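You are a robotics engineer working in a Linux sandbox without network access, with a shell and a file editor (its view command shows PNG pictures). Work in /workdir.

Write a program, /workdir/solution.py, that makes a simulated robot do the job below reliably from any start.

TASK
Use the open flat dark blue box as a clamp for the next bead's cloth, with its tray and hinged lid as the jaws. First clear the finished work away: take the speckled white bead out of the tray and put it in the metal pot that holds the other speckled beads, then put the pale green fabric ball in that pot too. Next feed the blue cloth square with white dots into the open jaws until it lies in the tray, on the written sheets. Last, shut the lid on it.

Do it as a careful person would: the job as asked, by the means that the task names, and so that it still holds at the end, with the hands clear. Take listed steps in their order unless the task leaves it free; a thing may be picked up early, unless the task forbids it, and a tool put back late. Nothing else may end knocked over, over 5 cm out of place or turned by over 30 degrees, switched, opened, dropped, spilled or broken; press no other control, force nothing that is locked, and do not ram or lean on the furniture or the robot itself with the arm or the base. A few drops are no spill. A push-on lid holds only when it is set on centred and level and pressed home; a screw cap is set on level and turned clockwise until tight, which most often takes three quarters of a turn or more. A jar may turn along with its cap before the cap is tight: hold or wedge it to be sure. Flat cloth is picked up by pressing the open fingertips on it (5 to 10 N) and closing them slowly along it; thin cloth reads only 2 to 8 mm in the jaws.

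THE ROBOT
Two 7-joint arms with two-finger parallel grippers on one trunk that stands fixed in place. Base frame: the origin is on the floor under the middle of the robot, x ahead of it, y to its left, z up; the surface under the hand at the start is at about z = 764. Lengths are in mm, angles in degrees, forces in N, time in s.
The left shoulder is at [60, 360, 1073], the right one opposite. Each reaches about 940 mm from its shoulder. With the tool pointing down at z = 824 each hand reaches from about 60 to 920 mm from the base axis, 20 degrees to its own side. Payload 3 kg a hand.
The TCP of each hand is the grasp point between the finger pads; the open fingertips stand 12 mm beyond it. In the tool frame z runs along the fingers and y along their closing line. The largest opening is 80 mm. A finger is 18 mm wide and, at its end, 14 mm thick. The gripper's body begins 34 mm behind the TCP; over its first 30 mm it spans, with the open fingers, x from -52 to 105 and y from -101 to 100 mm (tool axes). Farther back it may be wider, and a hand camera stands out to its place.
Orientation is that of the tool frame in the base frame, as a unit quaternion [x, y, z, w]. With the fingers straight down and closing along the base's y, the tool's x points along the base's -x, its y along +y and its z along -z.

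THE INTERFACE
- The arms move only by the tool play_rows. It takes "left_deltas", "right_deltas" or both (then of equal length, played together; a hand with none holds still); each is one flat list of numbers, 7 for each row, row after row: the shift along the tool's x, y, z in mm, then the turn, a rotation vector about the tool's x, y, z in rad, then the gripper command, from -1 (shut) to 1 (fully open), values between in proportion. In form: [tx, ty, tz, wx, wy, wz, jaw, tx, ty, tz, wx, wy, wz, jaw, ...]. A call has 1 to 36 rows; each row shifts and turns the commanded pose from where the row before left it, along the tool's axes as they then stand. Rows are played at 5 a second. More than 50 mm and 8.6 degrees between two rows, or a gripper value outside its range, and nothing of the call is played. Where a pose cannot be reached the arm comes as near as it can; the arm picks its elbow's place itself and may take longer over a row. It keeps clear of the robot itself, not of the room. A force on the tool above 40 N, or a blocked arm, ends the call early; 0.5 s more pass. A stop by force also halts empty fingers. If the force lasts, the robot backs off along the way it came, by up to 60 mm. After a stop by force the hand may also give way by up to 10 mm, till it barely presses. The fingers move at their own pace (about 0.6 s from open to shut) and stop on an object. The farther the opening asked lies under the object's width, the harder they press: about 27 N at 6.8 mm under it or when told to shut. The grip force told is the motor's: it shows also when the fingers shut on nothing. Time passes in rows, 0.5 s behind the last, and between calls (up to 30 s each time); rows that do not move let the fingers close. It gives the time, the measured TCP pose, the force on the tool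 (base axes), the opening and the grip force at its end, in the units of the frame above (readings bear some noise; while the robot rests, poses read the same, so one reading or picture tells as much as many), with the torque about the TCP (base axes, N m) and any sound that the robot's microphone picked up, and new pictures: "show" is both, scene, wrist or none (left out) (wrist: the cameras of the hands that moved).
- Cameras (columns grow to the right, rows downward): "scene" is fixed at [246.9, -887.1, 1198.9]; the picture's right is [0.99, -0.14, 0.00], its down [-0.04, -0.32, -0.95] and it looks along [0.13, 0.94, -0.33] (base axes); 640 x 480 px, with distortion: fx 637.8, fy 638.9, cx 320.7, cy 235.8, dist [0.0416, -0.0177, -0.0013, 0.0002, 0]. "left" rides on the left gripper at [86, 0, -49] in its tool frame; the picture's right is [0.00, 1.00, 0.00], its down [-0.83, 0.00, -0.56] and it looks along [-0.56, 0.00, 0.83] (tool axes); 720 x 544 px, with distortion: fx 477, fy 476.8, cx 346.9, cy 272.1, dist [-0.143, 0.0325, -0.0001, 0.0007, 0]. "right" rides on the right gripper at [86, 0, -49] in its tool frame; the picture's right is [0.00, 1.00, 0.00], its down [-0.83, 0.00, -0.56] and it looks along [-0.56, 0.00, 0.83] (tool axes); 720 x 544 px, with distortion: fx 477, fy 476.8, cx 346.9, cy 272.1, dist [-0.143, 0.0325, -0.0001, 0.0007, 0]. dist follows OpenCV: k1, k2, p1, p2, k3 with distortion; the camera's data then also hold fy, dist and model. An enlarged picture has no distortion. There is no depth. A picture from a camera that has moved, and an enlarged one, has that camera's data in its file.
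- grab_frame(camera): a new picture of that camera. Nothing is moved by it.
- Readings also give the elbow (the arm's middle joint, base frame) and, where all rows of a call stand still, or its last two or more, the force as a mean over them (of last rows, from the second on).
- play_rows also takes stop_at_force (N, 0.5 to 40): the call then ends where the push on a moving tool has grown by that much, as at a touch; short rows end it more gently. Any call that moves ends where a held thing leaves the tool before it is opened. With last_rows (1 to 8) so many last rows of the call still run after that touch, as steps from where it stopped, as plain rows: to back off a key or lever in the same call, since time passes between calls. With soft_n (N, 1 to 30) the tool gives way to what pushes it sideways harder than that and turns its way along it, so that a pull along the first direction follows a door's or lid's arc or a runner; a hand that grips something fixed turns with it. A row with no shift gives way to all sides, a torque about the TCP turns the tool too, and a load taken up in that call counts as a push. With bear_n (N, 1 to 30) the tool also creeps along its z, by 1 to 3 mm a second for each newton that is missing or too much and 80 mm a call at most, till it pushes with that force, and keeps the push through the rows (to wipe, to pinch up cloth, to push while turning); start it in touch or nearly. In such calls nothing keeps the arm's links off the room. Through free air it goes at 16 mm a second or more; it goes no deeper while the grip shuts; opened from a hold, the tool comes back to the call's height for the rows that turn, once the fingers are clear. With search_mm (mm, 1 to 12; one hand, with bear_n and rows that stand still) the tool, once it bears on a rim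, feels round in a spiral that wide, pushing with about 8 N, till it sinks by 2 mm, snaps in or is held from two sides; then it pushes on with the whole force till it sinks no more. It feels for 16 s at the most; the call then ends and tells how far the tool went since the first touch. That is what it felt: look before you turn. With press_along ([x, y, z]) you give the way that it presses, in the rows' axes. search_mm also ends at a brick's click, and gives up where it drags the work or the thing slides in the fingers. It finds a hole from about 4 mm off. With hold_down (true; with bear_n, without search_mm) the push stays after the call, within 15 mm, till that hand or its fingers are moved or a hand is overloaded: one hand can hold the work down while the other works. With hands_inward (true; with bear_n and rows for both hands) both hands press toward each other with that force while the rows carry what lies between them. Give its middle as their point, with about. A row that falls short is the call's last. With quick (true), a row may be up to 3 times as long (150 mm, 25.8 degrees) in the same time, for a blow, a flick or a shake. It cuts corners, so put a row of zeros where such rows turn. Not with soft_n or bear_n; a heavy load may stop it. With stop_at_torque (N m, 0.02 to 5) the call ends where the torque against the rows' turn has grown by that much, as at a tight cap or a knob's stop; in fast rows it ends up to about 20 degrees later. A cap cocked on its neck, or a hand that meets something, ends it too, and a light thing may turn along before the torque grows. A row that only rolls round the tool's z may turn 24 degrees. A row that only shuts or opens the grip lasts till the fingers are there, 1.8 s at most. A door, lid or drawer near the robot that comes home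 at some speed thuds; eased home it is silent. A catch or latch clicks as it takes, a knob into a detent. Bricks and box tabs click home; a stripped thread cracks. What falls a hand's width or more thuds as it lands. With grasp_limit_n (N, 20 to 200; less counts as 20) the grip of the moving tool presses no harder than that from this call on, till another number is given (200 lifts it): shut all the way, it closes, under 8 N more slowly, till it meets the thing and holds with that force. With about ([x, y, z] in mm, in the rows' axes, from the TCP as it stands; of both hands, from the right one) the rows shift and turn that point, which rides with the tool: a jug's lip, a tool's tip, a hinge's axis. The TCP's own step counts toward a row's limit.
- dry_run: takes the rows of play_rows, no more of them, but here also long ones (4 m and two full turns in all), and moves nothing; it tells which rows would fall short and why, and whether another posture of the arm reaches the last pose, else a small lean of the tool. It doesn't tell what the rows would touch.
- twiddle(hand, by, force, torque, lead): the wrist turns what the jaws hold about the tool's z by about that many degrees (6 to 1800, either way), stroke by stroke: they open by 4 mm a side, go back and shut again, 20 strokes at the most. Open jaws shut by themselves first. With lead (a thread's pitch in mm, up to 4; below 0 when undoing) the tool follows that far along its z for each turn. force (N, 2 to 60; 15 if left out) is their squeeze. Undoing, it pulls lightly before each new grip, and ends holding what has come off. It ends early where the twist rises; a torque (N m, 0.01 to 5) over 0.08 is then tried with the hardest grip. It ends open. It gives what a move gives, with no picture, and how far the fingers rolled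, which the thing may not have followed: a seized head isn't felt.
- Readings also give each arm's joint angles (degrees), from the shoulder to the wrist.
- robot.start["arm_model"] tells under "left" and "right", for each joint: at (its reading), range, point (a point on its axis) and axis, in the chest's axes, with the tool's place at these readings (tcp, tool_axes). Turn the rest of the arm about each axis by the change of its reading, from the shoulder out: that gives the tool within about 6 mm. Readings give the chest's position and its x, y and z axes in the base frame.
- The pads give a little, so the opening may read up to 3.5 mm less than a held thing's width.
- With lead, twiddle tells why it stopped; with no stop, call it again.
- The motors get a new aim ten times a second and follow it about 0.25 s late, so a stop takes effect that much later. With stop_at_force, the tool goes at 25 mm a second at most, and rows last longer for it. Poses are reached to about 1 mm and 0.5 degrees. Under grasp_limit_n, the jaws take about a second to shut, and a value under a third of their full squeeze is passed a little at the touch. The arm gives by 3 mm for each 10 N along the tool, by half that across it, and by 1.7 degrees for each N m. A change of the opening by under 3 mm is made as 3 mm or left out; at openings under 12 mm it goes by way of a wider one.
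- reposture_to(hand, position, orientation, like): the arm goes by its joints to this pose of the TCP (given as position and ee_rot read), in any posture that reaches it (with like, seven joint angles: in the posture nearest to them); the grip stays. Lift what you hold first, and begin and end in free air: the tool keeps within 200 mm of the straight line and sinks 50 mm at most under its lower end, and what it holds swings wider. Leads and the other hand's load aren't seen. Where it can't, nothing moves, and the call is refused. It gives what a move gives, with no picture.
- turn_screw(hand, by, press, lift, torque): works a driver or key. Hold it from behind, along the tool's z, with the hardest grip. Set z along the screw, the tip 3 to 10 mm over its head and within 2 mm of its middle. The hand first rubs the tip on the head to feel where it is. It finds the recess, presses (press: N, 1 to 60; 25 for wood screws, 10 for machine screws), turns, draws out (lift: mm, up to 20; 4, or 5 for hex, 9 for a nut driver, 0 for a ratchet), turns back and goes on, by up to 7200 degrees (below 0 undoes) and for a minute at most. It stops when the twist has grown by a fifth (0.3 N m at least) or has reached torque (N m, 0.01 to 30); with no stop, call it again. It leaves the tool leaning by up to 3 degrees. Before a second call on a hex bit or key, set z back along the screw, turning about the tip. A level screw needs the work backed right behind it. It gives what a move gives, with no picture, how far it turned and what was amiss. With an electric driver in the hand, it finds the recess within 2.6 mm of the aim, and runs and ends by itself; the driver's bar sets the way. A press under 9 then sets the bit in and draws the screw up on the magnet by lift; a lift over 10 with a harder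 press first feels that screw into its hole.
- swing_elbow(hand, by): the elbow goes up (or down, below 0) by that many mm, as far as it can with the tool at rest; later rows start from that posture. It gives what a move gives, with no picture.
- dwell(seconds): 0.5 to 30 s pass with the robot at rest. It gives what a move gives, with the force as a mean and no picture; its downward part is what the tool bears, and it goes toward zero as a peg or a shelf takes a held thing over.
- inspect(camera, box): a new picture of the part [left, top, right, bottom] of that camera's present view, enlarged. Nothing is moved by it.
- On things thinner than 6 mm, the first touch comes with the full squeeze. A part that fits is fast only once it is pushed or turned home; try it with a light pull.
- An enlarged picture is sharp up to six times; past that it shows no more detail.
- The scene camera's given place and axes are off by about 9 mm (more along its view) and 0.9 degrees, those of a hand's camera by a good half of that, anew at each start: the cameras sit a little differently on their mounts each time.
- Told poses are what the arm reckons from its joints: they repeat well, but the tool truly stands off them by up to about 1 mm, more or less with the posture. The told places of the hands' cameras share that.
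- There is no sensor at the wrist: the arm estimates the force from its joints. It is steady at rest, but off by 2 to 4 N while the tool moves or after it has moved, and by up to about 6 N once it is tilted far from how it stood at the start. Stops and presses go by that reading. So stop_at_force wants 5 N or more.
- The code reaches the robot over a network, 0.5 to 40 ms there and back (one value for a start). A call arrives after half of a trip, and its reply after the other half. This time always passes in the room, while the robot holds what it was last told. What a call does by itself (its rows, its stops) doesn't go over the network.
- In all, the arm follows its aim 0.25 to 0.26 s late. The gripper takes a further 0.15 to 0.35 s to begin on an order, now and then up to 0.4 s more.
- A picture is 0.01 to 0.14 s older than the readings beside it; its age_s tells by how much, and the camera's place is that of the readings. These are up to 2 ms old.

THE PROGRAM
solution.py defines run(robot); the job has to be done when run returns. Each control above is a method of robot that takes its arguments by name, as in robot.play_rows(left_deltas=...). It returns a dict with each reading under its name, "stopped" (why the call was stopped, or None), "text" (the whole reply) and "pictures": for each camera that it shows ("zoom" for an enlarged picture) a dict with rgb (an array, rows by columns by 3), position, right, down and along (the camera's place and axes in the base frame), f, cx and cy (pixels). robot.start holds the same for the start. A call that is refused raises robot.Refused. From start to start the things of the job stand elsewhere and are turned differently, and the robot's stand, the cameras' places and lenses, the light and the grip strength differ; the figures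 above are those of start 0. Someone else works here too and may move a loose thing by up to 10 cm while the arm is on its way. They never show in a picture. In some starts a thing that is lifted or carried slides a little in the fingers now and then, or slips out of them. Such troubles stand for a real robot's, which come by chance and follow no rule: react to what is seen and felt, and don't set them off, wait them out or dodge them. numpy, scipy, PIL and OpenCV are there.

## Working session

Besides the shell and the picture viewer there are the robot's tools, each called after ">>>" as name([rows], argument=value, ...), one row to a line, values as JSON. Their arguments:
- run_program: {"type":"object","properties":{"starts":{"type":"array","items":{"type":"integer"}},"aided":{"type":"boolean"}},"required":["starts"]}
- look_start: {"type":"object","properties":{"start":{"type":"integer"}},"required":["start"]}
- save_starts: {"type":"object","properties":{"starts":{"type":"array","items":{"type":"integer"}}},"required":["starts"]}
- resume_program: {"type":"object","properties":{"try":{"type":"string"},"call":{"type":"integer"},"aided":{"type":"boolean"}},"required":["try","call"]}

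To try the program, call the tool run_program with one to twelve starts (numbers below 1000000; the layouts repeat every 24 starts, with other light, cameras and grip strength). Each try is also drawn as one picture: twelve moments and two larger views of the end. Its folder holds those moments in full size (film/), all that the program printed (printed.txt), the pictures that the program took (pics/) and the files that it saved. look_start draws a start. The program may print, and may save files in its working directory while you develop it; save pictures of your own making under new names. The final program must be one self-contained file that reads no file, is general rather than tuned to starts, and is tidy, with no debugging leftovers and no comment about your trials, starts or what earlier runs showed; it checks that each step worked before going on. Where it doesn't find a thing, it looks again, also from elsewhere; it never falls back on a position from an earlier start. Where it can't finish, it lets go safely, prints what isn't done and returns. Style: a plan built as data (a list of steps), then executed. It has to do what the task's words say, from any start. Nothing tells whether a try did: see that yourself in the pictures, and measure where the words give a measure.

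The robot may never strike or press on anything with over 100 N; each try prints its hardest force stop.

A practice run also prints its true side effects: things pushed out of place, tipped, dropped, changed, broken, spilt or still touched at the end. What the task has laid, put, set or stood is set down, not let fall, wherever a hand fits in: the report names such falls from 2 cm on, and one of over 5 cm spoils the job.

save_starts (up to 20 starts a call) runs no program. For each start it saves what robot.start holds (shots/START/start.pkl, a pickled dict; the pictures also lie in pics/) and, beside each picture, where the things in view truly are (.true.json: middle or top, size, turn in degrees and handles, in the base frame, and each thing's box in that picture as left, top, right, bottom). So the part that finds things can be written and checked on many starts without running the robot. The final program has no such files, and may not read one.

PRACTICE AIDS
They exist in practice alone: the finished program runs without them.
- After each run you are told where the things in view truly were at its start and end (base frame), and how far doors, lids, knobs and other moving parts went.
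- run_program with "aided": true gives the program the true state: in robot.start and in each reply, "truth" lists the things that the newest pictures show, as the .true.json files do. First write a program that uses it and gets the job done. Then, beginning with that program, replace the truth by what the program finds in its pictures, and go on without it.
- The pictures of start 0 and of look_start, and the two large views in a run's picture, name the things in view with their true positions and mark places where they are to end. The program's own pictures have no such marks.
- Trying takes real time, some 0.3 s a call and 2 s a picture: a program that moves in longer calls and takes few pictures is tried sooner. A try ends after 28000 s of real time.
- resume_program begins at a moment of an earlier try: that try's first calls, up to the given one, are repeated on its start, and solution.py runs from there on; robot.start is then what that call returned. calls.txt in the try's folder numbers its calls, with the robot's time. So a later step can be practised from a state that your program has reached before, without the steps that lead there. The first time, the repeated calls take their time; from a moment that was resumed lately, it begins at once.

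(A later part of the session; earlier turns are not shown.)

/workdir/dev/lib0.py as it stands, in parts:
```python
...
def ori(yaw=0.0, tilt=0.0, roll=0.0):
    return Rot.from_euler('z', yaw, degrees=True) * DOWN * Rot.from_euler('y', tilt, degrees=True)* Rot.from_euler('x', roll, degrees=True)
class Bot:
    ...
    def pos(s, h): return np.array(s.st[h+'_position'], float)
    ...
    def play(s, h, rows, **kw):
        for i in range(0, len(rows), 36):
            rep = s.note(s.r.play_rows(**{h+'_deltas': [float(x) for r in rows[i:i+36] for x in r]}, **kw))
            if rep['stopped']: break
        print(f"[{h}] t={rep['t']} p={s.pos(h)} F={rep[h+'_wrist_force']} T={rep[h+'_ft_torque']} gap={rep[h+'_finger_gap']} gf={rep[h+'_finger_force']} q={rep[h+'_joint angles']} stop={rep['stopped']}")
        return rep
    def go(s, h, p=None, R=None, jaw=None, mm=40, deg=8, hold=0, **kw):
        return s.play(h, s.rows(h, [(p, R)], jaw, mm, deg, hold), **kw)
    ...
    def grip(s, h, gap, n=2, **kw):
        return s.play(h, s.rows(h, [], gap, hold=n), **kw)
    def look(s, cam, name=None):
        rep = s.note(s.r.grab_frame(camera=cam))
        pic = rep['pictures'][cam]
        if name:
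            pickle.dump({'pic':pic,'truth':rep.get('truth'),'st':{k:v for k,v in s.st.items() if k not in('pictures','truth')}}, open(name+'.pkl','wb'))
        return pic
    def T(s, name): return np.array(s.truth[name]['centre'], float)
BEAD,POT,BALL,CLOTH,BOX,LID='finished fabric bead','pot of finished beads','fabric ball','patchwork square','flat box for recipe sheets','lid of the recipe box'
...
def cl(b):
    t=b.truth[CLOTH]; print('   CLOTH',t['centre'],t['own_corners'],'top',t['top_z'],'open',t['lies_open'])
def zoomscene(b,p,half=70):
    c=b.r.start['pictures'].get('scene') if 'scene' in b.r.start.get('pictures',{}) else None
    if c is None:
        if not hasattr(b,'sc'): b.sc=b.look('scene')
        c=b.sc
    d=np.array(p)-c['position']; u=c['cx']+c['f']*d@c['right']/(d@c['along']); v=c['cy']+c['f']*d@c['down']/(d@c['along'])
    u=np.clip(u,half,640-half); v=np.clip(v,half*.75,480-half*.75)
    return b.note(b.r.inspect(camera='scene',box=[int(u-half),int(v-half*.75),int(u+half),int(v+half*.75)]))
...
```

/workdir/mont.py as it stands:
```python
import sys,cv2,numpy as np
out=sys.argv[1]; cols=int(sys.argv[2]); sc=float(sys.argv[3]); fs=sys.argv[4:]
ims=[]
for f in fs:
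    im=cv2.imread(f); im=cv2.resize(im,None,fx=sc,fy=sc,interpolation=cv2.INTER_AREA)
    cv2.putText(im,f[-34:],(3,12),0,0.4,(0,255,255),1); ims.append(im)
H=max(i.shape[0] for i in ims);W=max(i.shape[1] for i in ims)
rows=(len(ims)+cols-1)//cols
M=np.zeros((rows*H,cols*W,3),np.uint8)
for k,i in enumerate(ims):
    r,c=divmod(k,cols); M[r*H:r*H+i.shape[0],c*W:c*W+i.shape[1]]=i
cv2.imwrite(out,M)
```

>>> resume_program(try="003_start0", call=34, aided=true)

```text
start 0: the program ran to its end; ended at 94 s after 40 calls; force stops 1, the hardest at 47 N; side effects: none; picture: runs/006_start0/film.png
truly, at the start (base frame, mm): finished fabric bead middle [388.0, 141.0, 777.0], turned -91.0 degrees; pot of finished beads middle [271.0, -281.0, 790.0], turned -91.0 degrees; fabric ball middle [655.0, 31.0, 781.0], turned -90.0 degrees; patchwork square middle [370.0, 390.0, 760.0], its own corners [[311.0, 441.0, 760.0], [319.0, 331.0, 760.0], [429.0, 339.0, 760.0], [421.0, 449.0, 760.0]], 100% lying open; flat box for recipe sheets middle [410.0, 170.0, 766.0], turned -90.0 degrees; lid of the recipe box middle [502.0, 170.0, 837.0], turned to 110.0 degrees (shut 0.0, open 110.0); sewing box lid middle [642.0, -281.0, 813.0], turned to -0.0 degrees (shut 0.0, open 93.0); bail of the small aluminium pot middle [775.0, -156.0, 828.0], turned to -0.0 degrees (shut 0.0, open 165.0); fabric scrap middle [680.0, -76.0, 766.0], its own corners [[677.0, -71.0, 766.0], [675.0, -81.0, 766.0], [682.0, -84.0, 766.0], [685.0, -70.0, 767.0]], 100% lying open; stray fabric scrap middle [634.0, -9.0, 766.0], its own corners [[628.0, 5.0, 766.0], [627.0, -17.0, 766.0], [639.0, -18.0, 766.0], [640.0, -7.0, 766.0]], 100% lying open; leather thimble middle [666.0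, -25.0, 772.0], turned -82.0 degrees; fabric scrap middle [685.0, -81.0, 766.0], its own corners [[683.0, -77.0, 767.0], [681.0, -85.0, 766.0], [687.0, -86.0, 766.0], [689.0, -77.0, 766.0]], 100% lying open; fabric scrap middle [681.0, -69.0, 766.0], its own corners [[677.0, -68.0, 766.0], [677.0, -72.0, 766.0], [686.0, -69.0, 766.0], [682.0, -65.0, 766.0]], 100% lying open; fabric scrap middle [688.0, -64.0, 766.0], its own corners [[685.0, -60.0, 766.0], [685.0, -69.0, 766.0], [690.0, -68.0, 766.0], [692.0, -59.0, 766.0]], 100% lying open; fabric scrap middle [698.0, -86.0, 766.0], its own corners [[692.0, -81.0, 766.0], [699.0, -90.0, 766.0], [702.0, -91.0, 766.0], [700.0, -83.0, 766.0]], 100% lying open; fabric scrap middle [695.0, -74.0, 766.0], its own corners [[686.0, -69.0, 767.0], [684.0, -78.0, 766.0], [703.0, -79.0, 766.0], [709.0, -70.0, 766.0]], 100% lying open
truly, at the end (base frame, mm): finished fabric bead middle [292.0, -274.0, 791.0], turned -56.0 degrees; pot of finished beads middle [273.0, -280.0, 790.0], turned -91.0 degrees; fabric ball middle [255.0, -285.0, 799.0], turned -163.0 degrees; patchwork square middle [371.0, 389.0, 760.0], its own corners [[326.0, 443.0, 760.0], [318.0, 336.0, 760.0], [424.0, 338.0, 760.0], [419.0, 442.0, 760.0]], 95% lying open; flat box for recipe sheets middle [410.0, 170.0, 766.0], turned -90.0 degrees; lid of the recipe box middle [502.0, 170.0, 837.0], turned to 110.0 degrees (shut 0.0, open 110.0); recipe sheet middle [410.0, 170.0, 764.0], its own corners [[351.0, 234.0, 764.0], [354.0, 104.0, 764.0], [469.0, 106.0, 764.0], [466.0, 236.0, 764.0]], 100% lying open; recipe sheet middle [410.0, 170.0, 764.0], its own corners [[354.0, 236.0, 764.0], [351.0, 106.0, 764.0], [466.0, 104.0, 764.0], [469.0, 234.0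, 764.0]], 100% lying open; wound bobbin middle [649.0, -415.0, 943.0], turned -90.0 degrees; bail of the pot of finished beads middle [272.0, -331.0, 822.0], turned to -0.0 degrees (shut 0.0, open 165.0); sewing box lid middle [642.0, -281.0, 813.0], turned to -0.0 degrees (shut 0.0, open 93.0); empty bobbin middle [651.0, -457.0, 943.0], turned -90.0 degrees; finished fabric bead middle [296.0, -254.0, 777.0], turned -170.0 degrees; finished fabric bead middle [272.0, -280.0, 777.0], turned 169.0 degrees; top drawer of the notions chest middle [682.0, -460.0, 945.0], slid to 0.0 (shut 0.0, open 140.0); sewing box middle [642.0, -281.0, 785.0], turned -91.0 degrees
truly, parts that move: lid of the recipe box turns from 0 (shut) to 110 (open) degrees: 110 at the start, 110 to 110 on the way, 110 at the end; sewing box lid turns from 0 (shut) to 93 (open) degrees: -0 at the start, -0 to -0 on the way, -0 at the end; bail of the small aluminium pot turns from 0 (shut) to 165 (open) degrees: -0 at the start, -0 to -0 on the way, -0 at the end; bail of the pot of finished beads turns from 0 (shut) to 165 (open) degrees: -0 at the start, -0 to -0 on the way, -0 at the end; top drawer of the notions chest slides from 0 (shut) to 140 (open) mm: 0 at the start, 0 to 0 on the way, 0 at the end
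2 390.7 776.8] F=[-0.9, -0.8, 1.6] T=[-0.11, -0.05, 0.06] gap=30.6 gf=0.0 q=[1.9, 12.5, -6.6, 157.0, 2.2, 30.5, -3.0] stop=None
[left] t=75.6 p=[370.2 390.7 776.9] F=[-0.9, -0.7, 1.6] T=[-0.12, -0.05, 0.05] gap=30.6 gf=0.0 q=[1.9, 12.5, -6.6, 157.0, 2.2, 30.5, -3.0] stop=None
[left] t=76.9 p=[370.2 390.8 775.6] F=[-0.7, -1.1, 3.6] T=[-0.06, 0.08, 0.03] gap=30.6 gf=0.0 q=[1.9, 12.8, -6.6, 157.0, 2.3, 30.3, -3.0] stop=None
[left] t=78.4 p=[370.5 390.7 775.5] F=[-0.7, -2.6, 14.3] T=[-0.04, 0.2, -0.01] gap=30.6 gf=0.0 q=[1.9, 12.8, -6.5, 157.0, 2.3, 30.2, -3.0] stop=None
[left] t=79.7 p=[370.3 390.7 775.5] F=[0.6, -0.2, 0.9] T=[-0.18, 0.24, -0.04] gap=30.6 gf=0.0 q=[1.9, 12.8, -6.5, 157.0, 2.3, 30.2, -3.1] stop=None
   CLOTH [370.0, 390.0, 760.0] [[311.0, 441.0, 760.0], [319.0, 331.0, 760.0], [429.0, 339.0, 760.0], [421.0, 449.0, 760.0]] top 760.0 open 1.0
[left] t=80.8 p=[370.8 390.9 775.2] F=[-3.0, -1.1, 24.3] T=[-0.13, -0.24, -0.02] gap=24.2 gf=0.1 q=[1.9, 12.8, -6.5, 157.0, 2.3, 30.0, -3.1] stop=None
[left] t=81.3 p=[370.9 390.9 775.4] F=[0.0, -1.5, 13.8] T=[-0.02, 0.06, -0.14] gap=21.8 gf=1.7 q=[1.9, 12.8, -6.5, 157.0, 2.3, 30.0, -3.1] stop=stopped in row 1 (left hand): the force on the tool passed its limit at 47 N (the readings are from after the stop); the commanded pose is now the measured one
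[left] t=82.5 p=[370.7 390.9 775.6] F=[-0.9, -1.0, -0.4] T=[-0.07, 0.04, -0.1] gap=16.5 gf=0.0 q=[1.9, 12.7, -6.5, 157.1, 2.3, 30.1, -3.1] stop=None
[left] t=83.8 p=[370.8 390.9 775.6] F=[-1.0, -0.9, -0.5] T=[-0.07, 0.02, -0.1] gap=13.4 gf=0.1 q=[1.9, 12.7, -6.5, 157.1, 2.3, 30.1, -3.1] stop=None
[left] t=85.1 p=[370.8 390.9 775.6] F=[-0.9, -0.9, -0.4] T=[-0.09, 0.04, -0.11] gap=9.0 gf=0.0 q=[1.9, 12.7, -6.5, 157.1, 2.3, 30.1, -3.1] stop=None
[left] t=87.1 p=[370.8 390.9 775.6] F=[-1.0, -0.9, -0.4] T=[-0.09, 0.03, -0.11] gap=6.6 gf=0.0 q=[1.9, 12.7, -6.5, 157.1, 2.3, 30.1, -3.1] stop=None
[left] t=92.8 p=[370.8 390.9 775.6] F=[-0.9, -0.9, -0.5] T=[-0.08, 0.03, -0.1] gap=0.0 gf=13.8 q=[1.9, 12.7, -6.5, 157.1, 2.3, 30.1, -3.1] stop=None
   CLOTH [371.0, 388.0, 760.0] [[327.0, 443.0, 760.0], [318.0, 336.0, 760.0], [424.0, 339.0, 760.0], [418.0, 442.0, 760.0]] top 760.0 open 0.93
[left] t=94.2 p=[370.6 390.7 805.7] F=[0.5, -0.8, -1.6] T=[0.06, 0.16, -0.07] gap=0.0 gf=13.5 q=[2.2, 6.3, -7.2, 158.2, 0.6, 35.3, -1.9] stop=None
   CLOTH [371.0, 389.0, 760.0] [[326.0, 443.0, 760.0], [318.0, 336.0, 760.0], [424.0, 338.0, 760.0], [419.0, 442.0, 760.0]] top 760.0 open 0.95
```

```bash
cd /workdir; cat > pp.sh <<'E'
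#!/bin/bash
R=${1:-$(ls -d runs/* | sort | tail -1)}; echo $R
grep -vE '^(left_|right_|chest|t:|left joints|right joints)' $R/printed.txt | sed -e 's/ q=\[[^]]*\]//' -e 's/; the commanded pose.*//' | cut -c1-${W:-230}
E
chmod +x pp.sh; ./pp.sh
```

```text
runs/006_start0
[left] t=46.6 p=[369.8 500.1 849.3] F=[0.8, -0.7, -1.2] T=[-0.07, 0.11, -0.07] gap=30.6 gf=0.1 stop=None
[left] t=48.1 p=[370.  500.2 782.7] F=[-0.1, -0.9, -0.5] T=[0.07, 0.15, -0.11] gap=30.6 gf=0.0 stop=None
[left] t=49.5 p=[370.  499.9 781.4] F=[0.6, -0.4, -0.2] T=[0.03, 0.2, -0.07] gap=30.6 gf=0.1 stop=None
[left] t=50.8 p=[370.1 500.1 780.5] F=[1.2, -0.8, 0.3] T=[0.06, 0.26, -0.07] gap=30.6 gf=0.1 stop=None
[left] t=52.1 p=[369.9 500.  779.6] F=[1.1, -0.8, 0.8] T=[0.08, 0.21, -0.07] gap=30.6 gf=0.1 stop=None
[left] t=53.4 p=[370.  500.  778.5] F=[0.5, -2.0, 0.5] T=[0.18, 0.16, -0.12] gap=30.6 gf=0.1 stop=None
[left] t=54.7 p=[370.  499.9 778. ] F=[0.9, -1.1, 0.1] T=[0.06, 0.24, -0.11] gap=30.6 gf=0.1 stop=None
[left] t=56.0 p=[370.3 500.1 776.9] F=[0.4, -1.3, 0.3] T=[0.05, 0.18, -0.1] gap=30.6 gf=0.1 stop=None
[left] t=57.4 p=[370.1 500.  775.9] F=[0.6, -0.8, 0.2] T=[0.01, 0.23, -0.1] gap=30.6 gf=0.0 stop=None
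[left] t=58.7 p=[369.9 500.  775.2] F=[0.3, -1.7, 0.8] T=[0.11, 0.18, -0.11] gap=30.6 gf=0.1 stop=None
[left] t=60.0 p=[369.9 499.9 774.7] F=[-0.2, -1.7, 2.3] T=[0.1, 0.14, -0.08] gap=30.6 gf=0.1 stop=None
[left] t=61.3 p=[370.  499.9 779.1] F=[-1.3, -1.3, -1.1] T=[0.06, 0.07, -0.11] gap=30.6 gf=0.1 stop=None
[left] t=63.4 p=[370.4 500.  774.7] F=[-2.8, -1.1, 9.7] T=[0.07, 0.26, -0.05] gap=30.6 gf=0.2 stop=None
[left] t=64.5 p=[370.4 500.  774.7] F=[-2.7, -1.2, 9.5] T=[0.08, 0.26, -0.03] gap=30.6 gf=0.0 stop=None
[left] t=65.2 p=[368.8 500.  796.6] F=[1.9, -1.0, -2.2] T=[-0.05, 0.39, -0.13] gap=30.6 gf=0.2 stop=None
[left] t=66.4 p=[370.3 389.3 800.4] F=[-0.7, 0.8, -0.4] T=[-0.2, 0.02, 0.01] gap=30.6 gf=0.0 stop=None
[left] t=67.7 p=[370.1 390.9 781.6] F=[-0.5, -0.1, 1.9] T=[-0.18, -0.04, 0.02] gap=30.6 gf=0.0 stop=None
[left] t=69.0 p=[369.9 390.9 780.6] F=[0.2, -0.1, 1.6] T=[-0.17, 0.05, 0.05] gap=30.6 gf=0.1 stop=None
[left] t=70.3 p=[370.2 390.6 779.9] F=[-0.4, 0.5, 1.6] T=[-0.21, -0.01, 0.09] gap=30.6 gf=0.1 stop=None
[left] t=71.6 p=[370.1 390.9 778.8] F=[-0.4, 0.2, 1.4] T=[-0.18, -0.01, 0.12] gap=30.6 gf=0.1 stop=None
[left] t=73.0 p=[370.3 390.7 777.5] F=[-0.2, -1.0, 1.8] T=[-0.02, -0.04, 0.06] gap=30.6 gf=0.1 stop=None
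[left] t=74.3 p=[370.2 390.7 776.8] F=[-0.9, -0.8, 1.6] T=[-0.11, -0.05, 0.06] gap=30.6 gf=0.0 stop=None
[left] t=75.6 p=[370.2 390.7 776.9] F=[-0.9, -0.7, 1.6] T=[-0.12, -0.05, 0.05] gap=30.6 gf=0.0 stop=None
[left] t=76.9 p=[370.2 390.8 775.6] F=[-0.7, -1.1, 3.6] T=[-0.06, 0.08, 0.03] gap=30.6 gf=0.0 stop=None
[left] t=78.4 p=[370.5 390.7 775.5] F=[-0.7, -2.6, 14.3] T=[-0.04, 0.2, -0.01] gap=30.6 gf=0.0 stop=None
[left] t=79.7 p=[370.3 390.7 775.5] F=[0.6, -0.2, 0.9] T=[-0.18, 0.24, -0.04] gap=30.6 gf=0.0 stop=None
   CLOTH [370.0, 390.0, 760.0] [[311.0, 441.0, 760.0], [319.0, 331.0, 760.0], [429.0, 339.0, 760.0], [421.0, 449.0, 760.0]] top 760.0 open 1.0
[left] t=80.8 p=[370.8 390.9 775.2] F=[-3.0, -1.1, 24.3] T=[-0.13, -0.24, -0.02] gap=24.2 gf=0.1 stop=None
[left] t=81.3 p=[370.9 390.9 775.4] F=[0.0, -1.5, 13.8] T=[-0.02, 0.06, -0.14] gap=21.8 gf=1.7 stop=stopped in row 1 (left hand): the force on the tool passed its limit at 47 N (the readings are from after the stop)
[left] t=82.5 p=[370.7 390.9 775.6] F=[-0.9, -1.0, -0.4] T=[-0.07, 0.04, -0.1] gap=16.5 gf=0.0 stop=None
[left] t=83.8 p=[370.8 390.9 775.6] F=[-1.0, -0.9, -0.5] T=[-0.07, 0.02, -0.1] gap=13.4 gf=0.1 stop=None
[left] t=85.1 p=[370.8 390.9 775.6] F=[-0.9, -0.9, -0.4] T=[-0.09, 0.04, -0.11] gap=9.0 gf=0.0 stop=None
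[left] t=87.1 p=[370.8 390.9 775.6] F=[-1.0, -0.9, -0.4] T=[-0.09, 0.03, -0.11] gap=6.6 gf=0.0 stop=None
[left] t=92.8 p=[370.8 390.9 775.6] F=[-0.9, -0.9, -0.5] T=[-0.08, 0.03, -0.1] gap=0.0 gf=13.8 stop=None
   CLOTH [371.0, 388.0, 760.0] [[327.0, 443.0, 760.0], [318.0, 336.0, 760.0], [424.0, 339.0, 760.0], [418.0, 442.0, 760.0]] top 760.0 open 0.93
[left] t=94.2 p=[370.6 390.7 805.7] F=[0.5, -0.8, -1.6] T=[0.06, 0.16, -0.07] gap=0.0 gf=13.5 stop=None
   CLOTH [371.0, 389.0, 760.0] [[326.0, 443.0, 760.0], [318.0, 336.0, 760.0], [424.0, 338.0, 760.0], [419.0, 442.0, 760.0]] top 760.0 open 0.95
```

```bash
cd /workdir; R=runs/006_start0/pics; ls $R | grep png | tr '\n' ' '; python3 mont.py v/a.png 3 0.85 $(ls $R/*.png | tail -n 6)
```

```text
076_left.png 087_left.png 088_scene.png 089_zoom.png 091_left.png 092_zoom.png 
```

View /workdir/v/a.png

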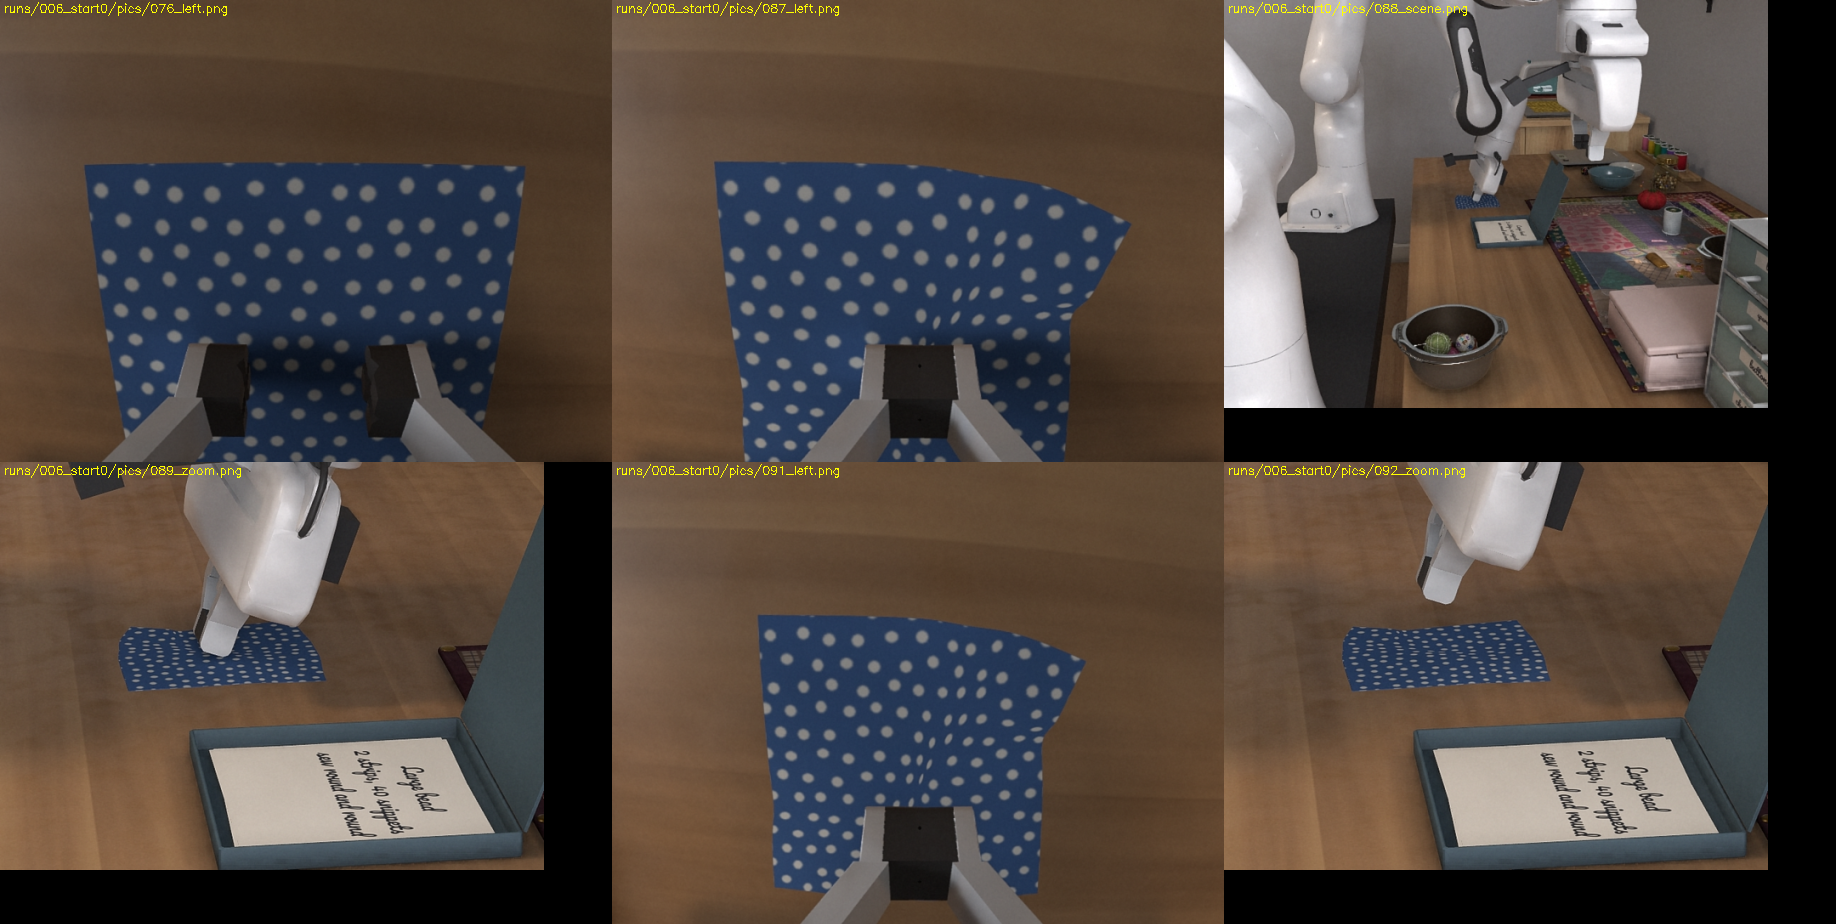

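```bash
cd /workdir; cat >> dev/lib0.py <<'E'
LAY={387:0,459:1,434:2,596:3,502:4,431:5,396:7,479:8,378:9,528:10,538:11}
def layout(robot):
    p=robot.start['left_position']
    if abs(p[0]-596)<1 and p[1]>330: return 6
    return LAY[int(p[0])]
E
cat > dev/e5.py <<'E'
def run(robot):
    b = Bot(robot); k=layout(robot)
    h,yaw,ln,gap,bear,step={1:('right',45,0,80,7,4),3:('right',4,0,60,7,3),4:('left',4,20,70,7,3),8:('right',94,0,60,5,3)}[k]
    print('VARIANT',h,yaw,ln,gap,bear,step)
    if h=='right': b.go('left',[350,600,1100],ori())
    c=b.T(CLOTH)
    R=ori(yaw,ln)
    b.go(h,[c[0],c[1],1000],R,jaw=gap)
    b.go(h,[c[0],c[1],785],R)
    b.go(h,[c[0],c[1],765],R,mm=2,stop_at_force=5)
    dn=[float(x) for x in R.inv().apply([0,0,-1])]
    rep=b.grip(h,gap,n=6,bear_n=bear,press_along=dn); 
    b.look(h)
    for i in range(5):
        g0=b.st[h+'_finger_gap']
        rows=[[0,0,0,0,0,0,max(g,0)/40-1] for g in np.arange(g0-step,-3*step,-step)]
        rep=b.play(h,rows,bear_n=bear,press_along=dn); b.jaw[h]=0
        if not rep['stopped']: break
    b.look(h); cl(b); zoomscene(b,[390,c[1],780])
    p=b.pos(h)
    b.go(h,p+[0,0,40],mm=8)
    b.look(h); cl(b); zoomscene(b,[390,c[1],780])
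E
cat dev/lib0.py dev/e5.py > solution.py
```

```text
(no output)
```

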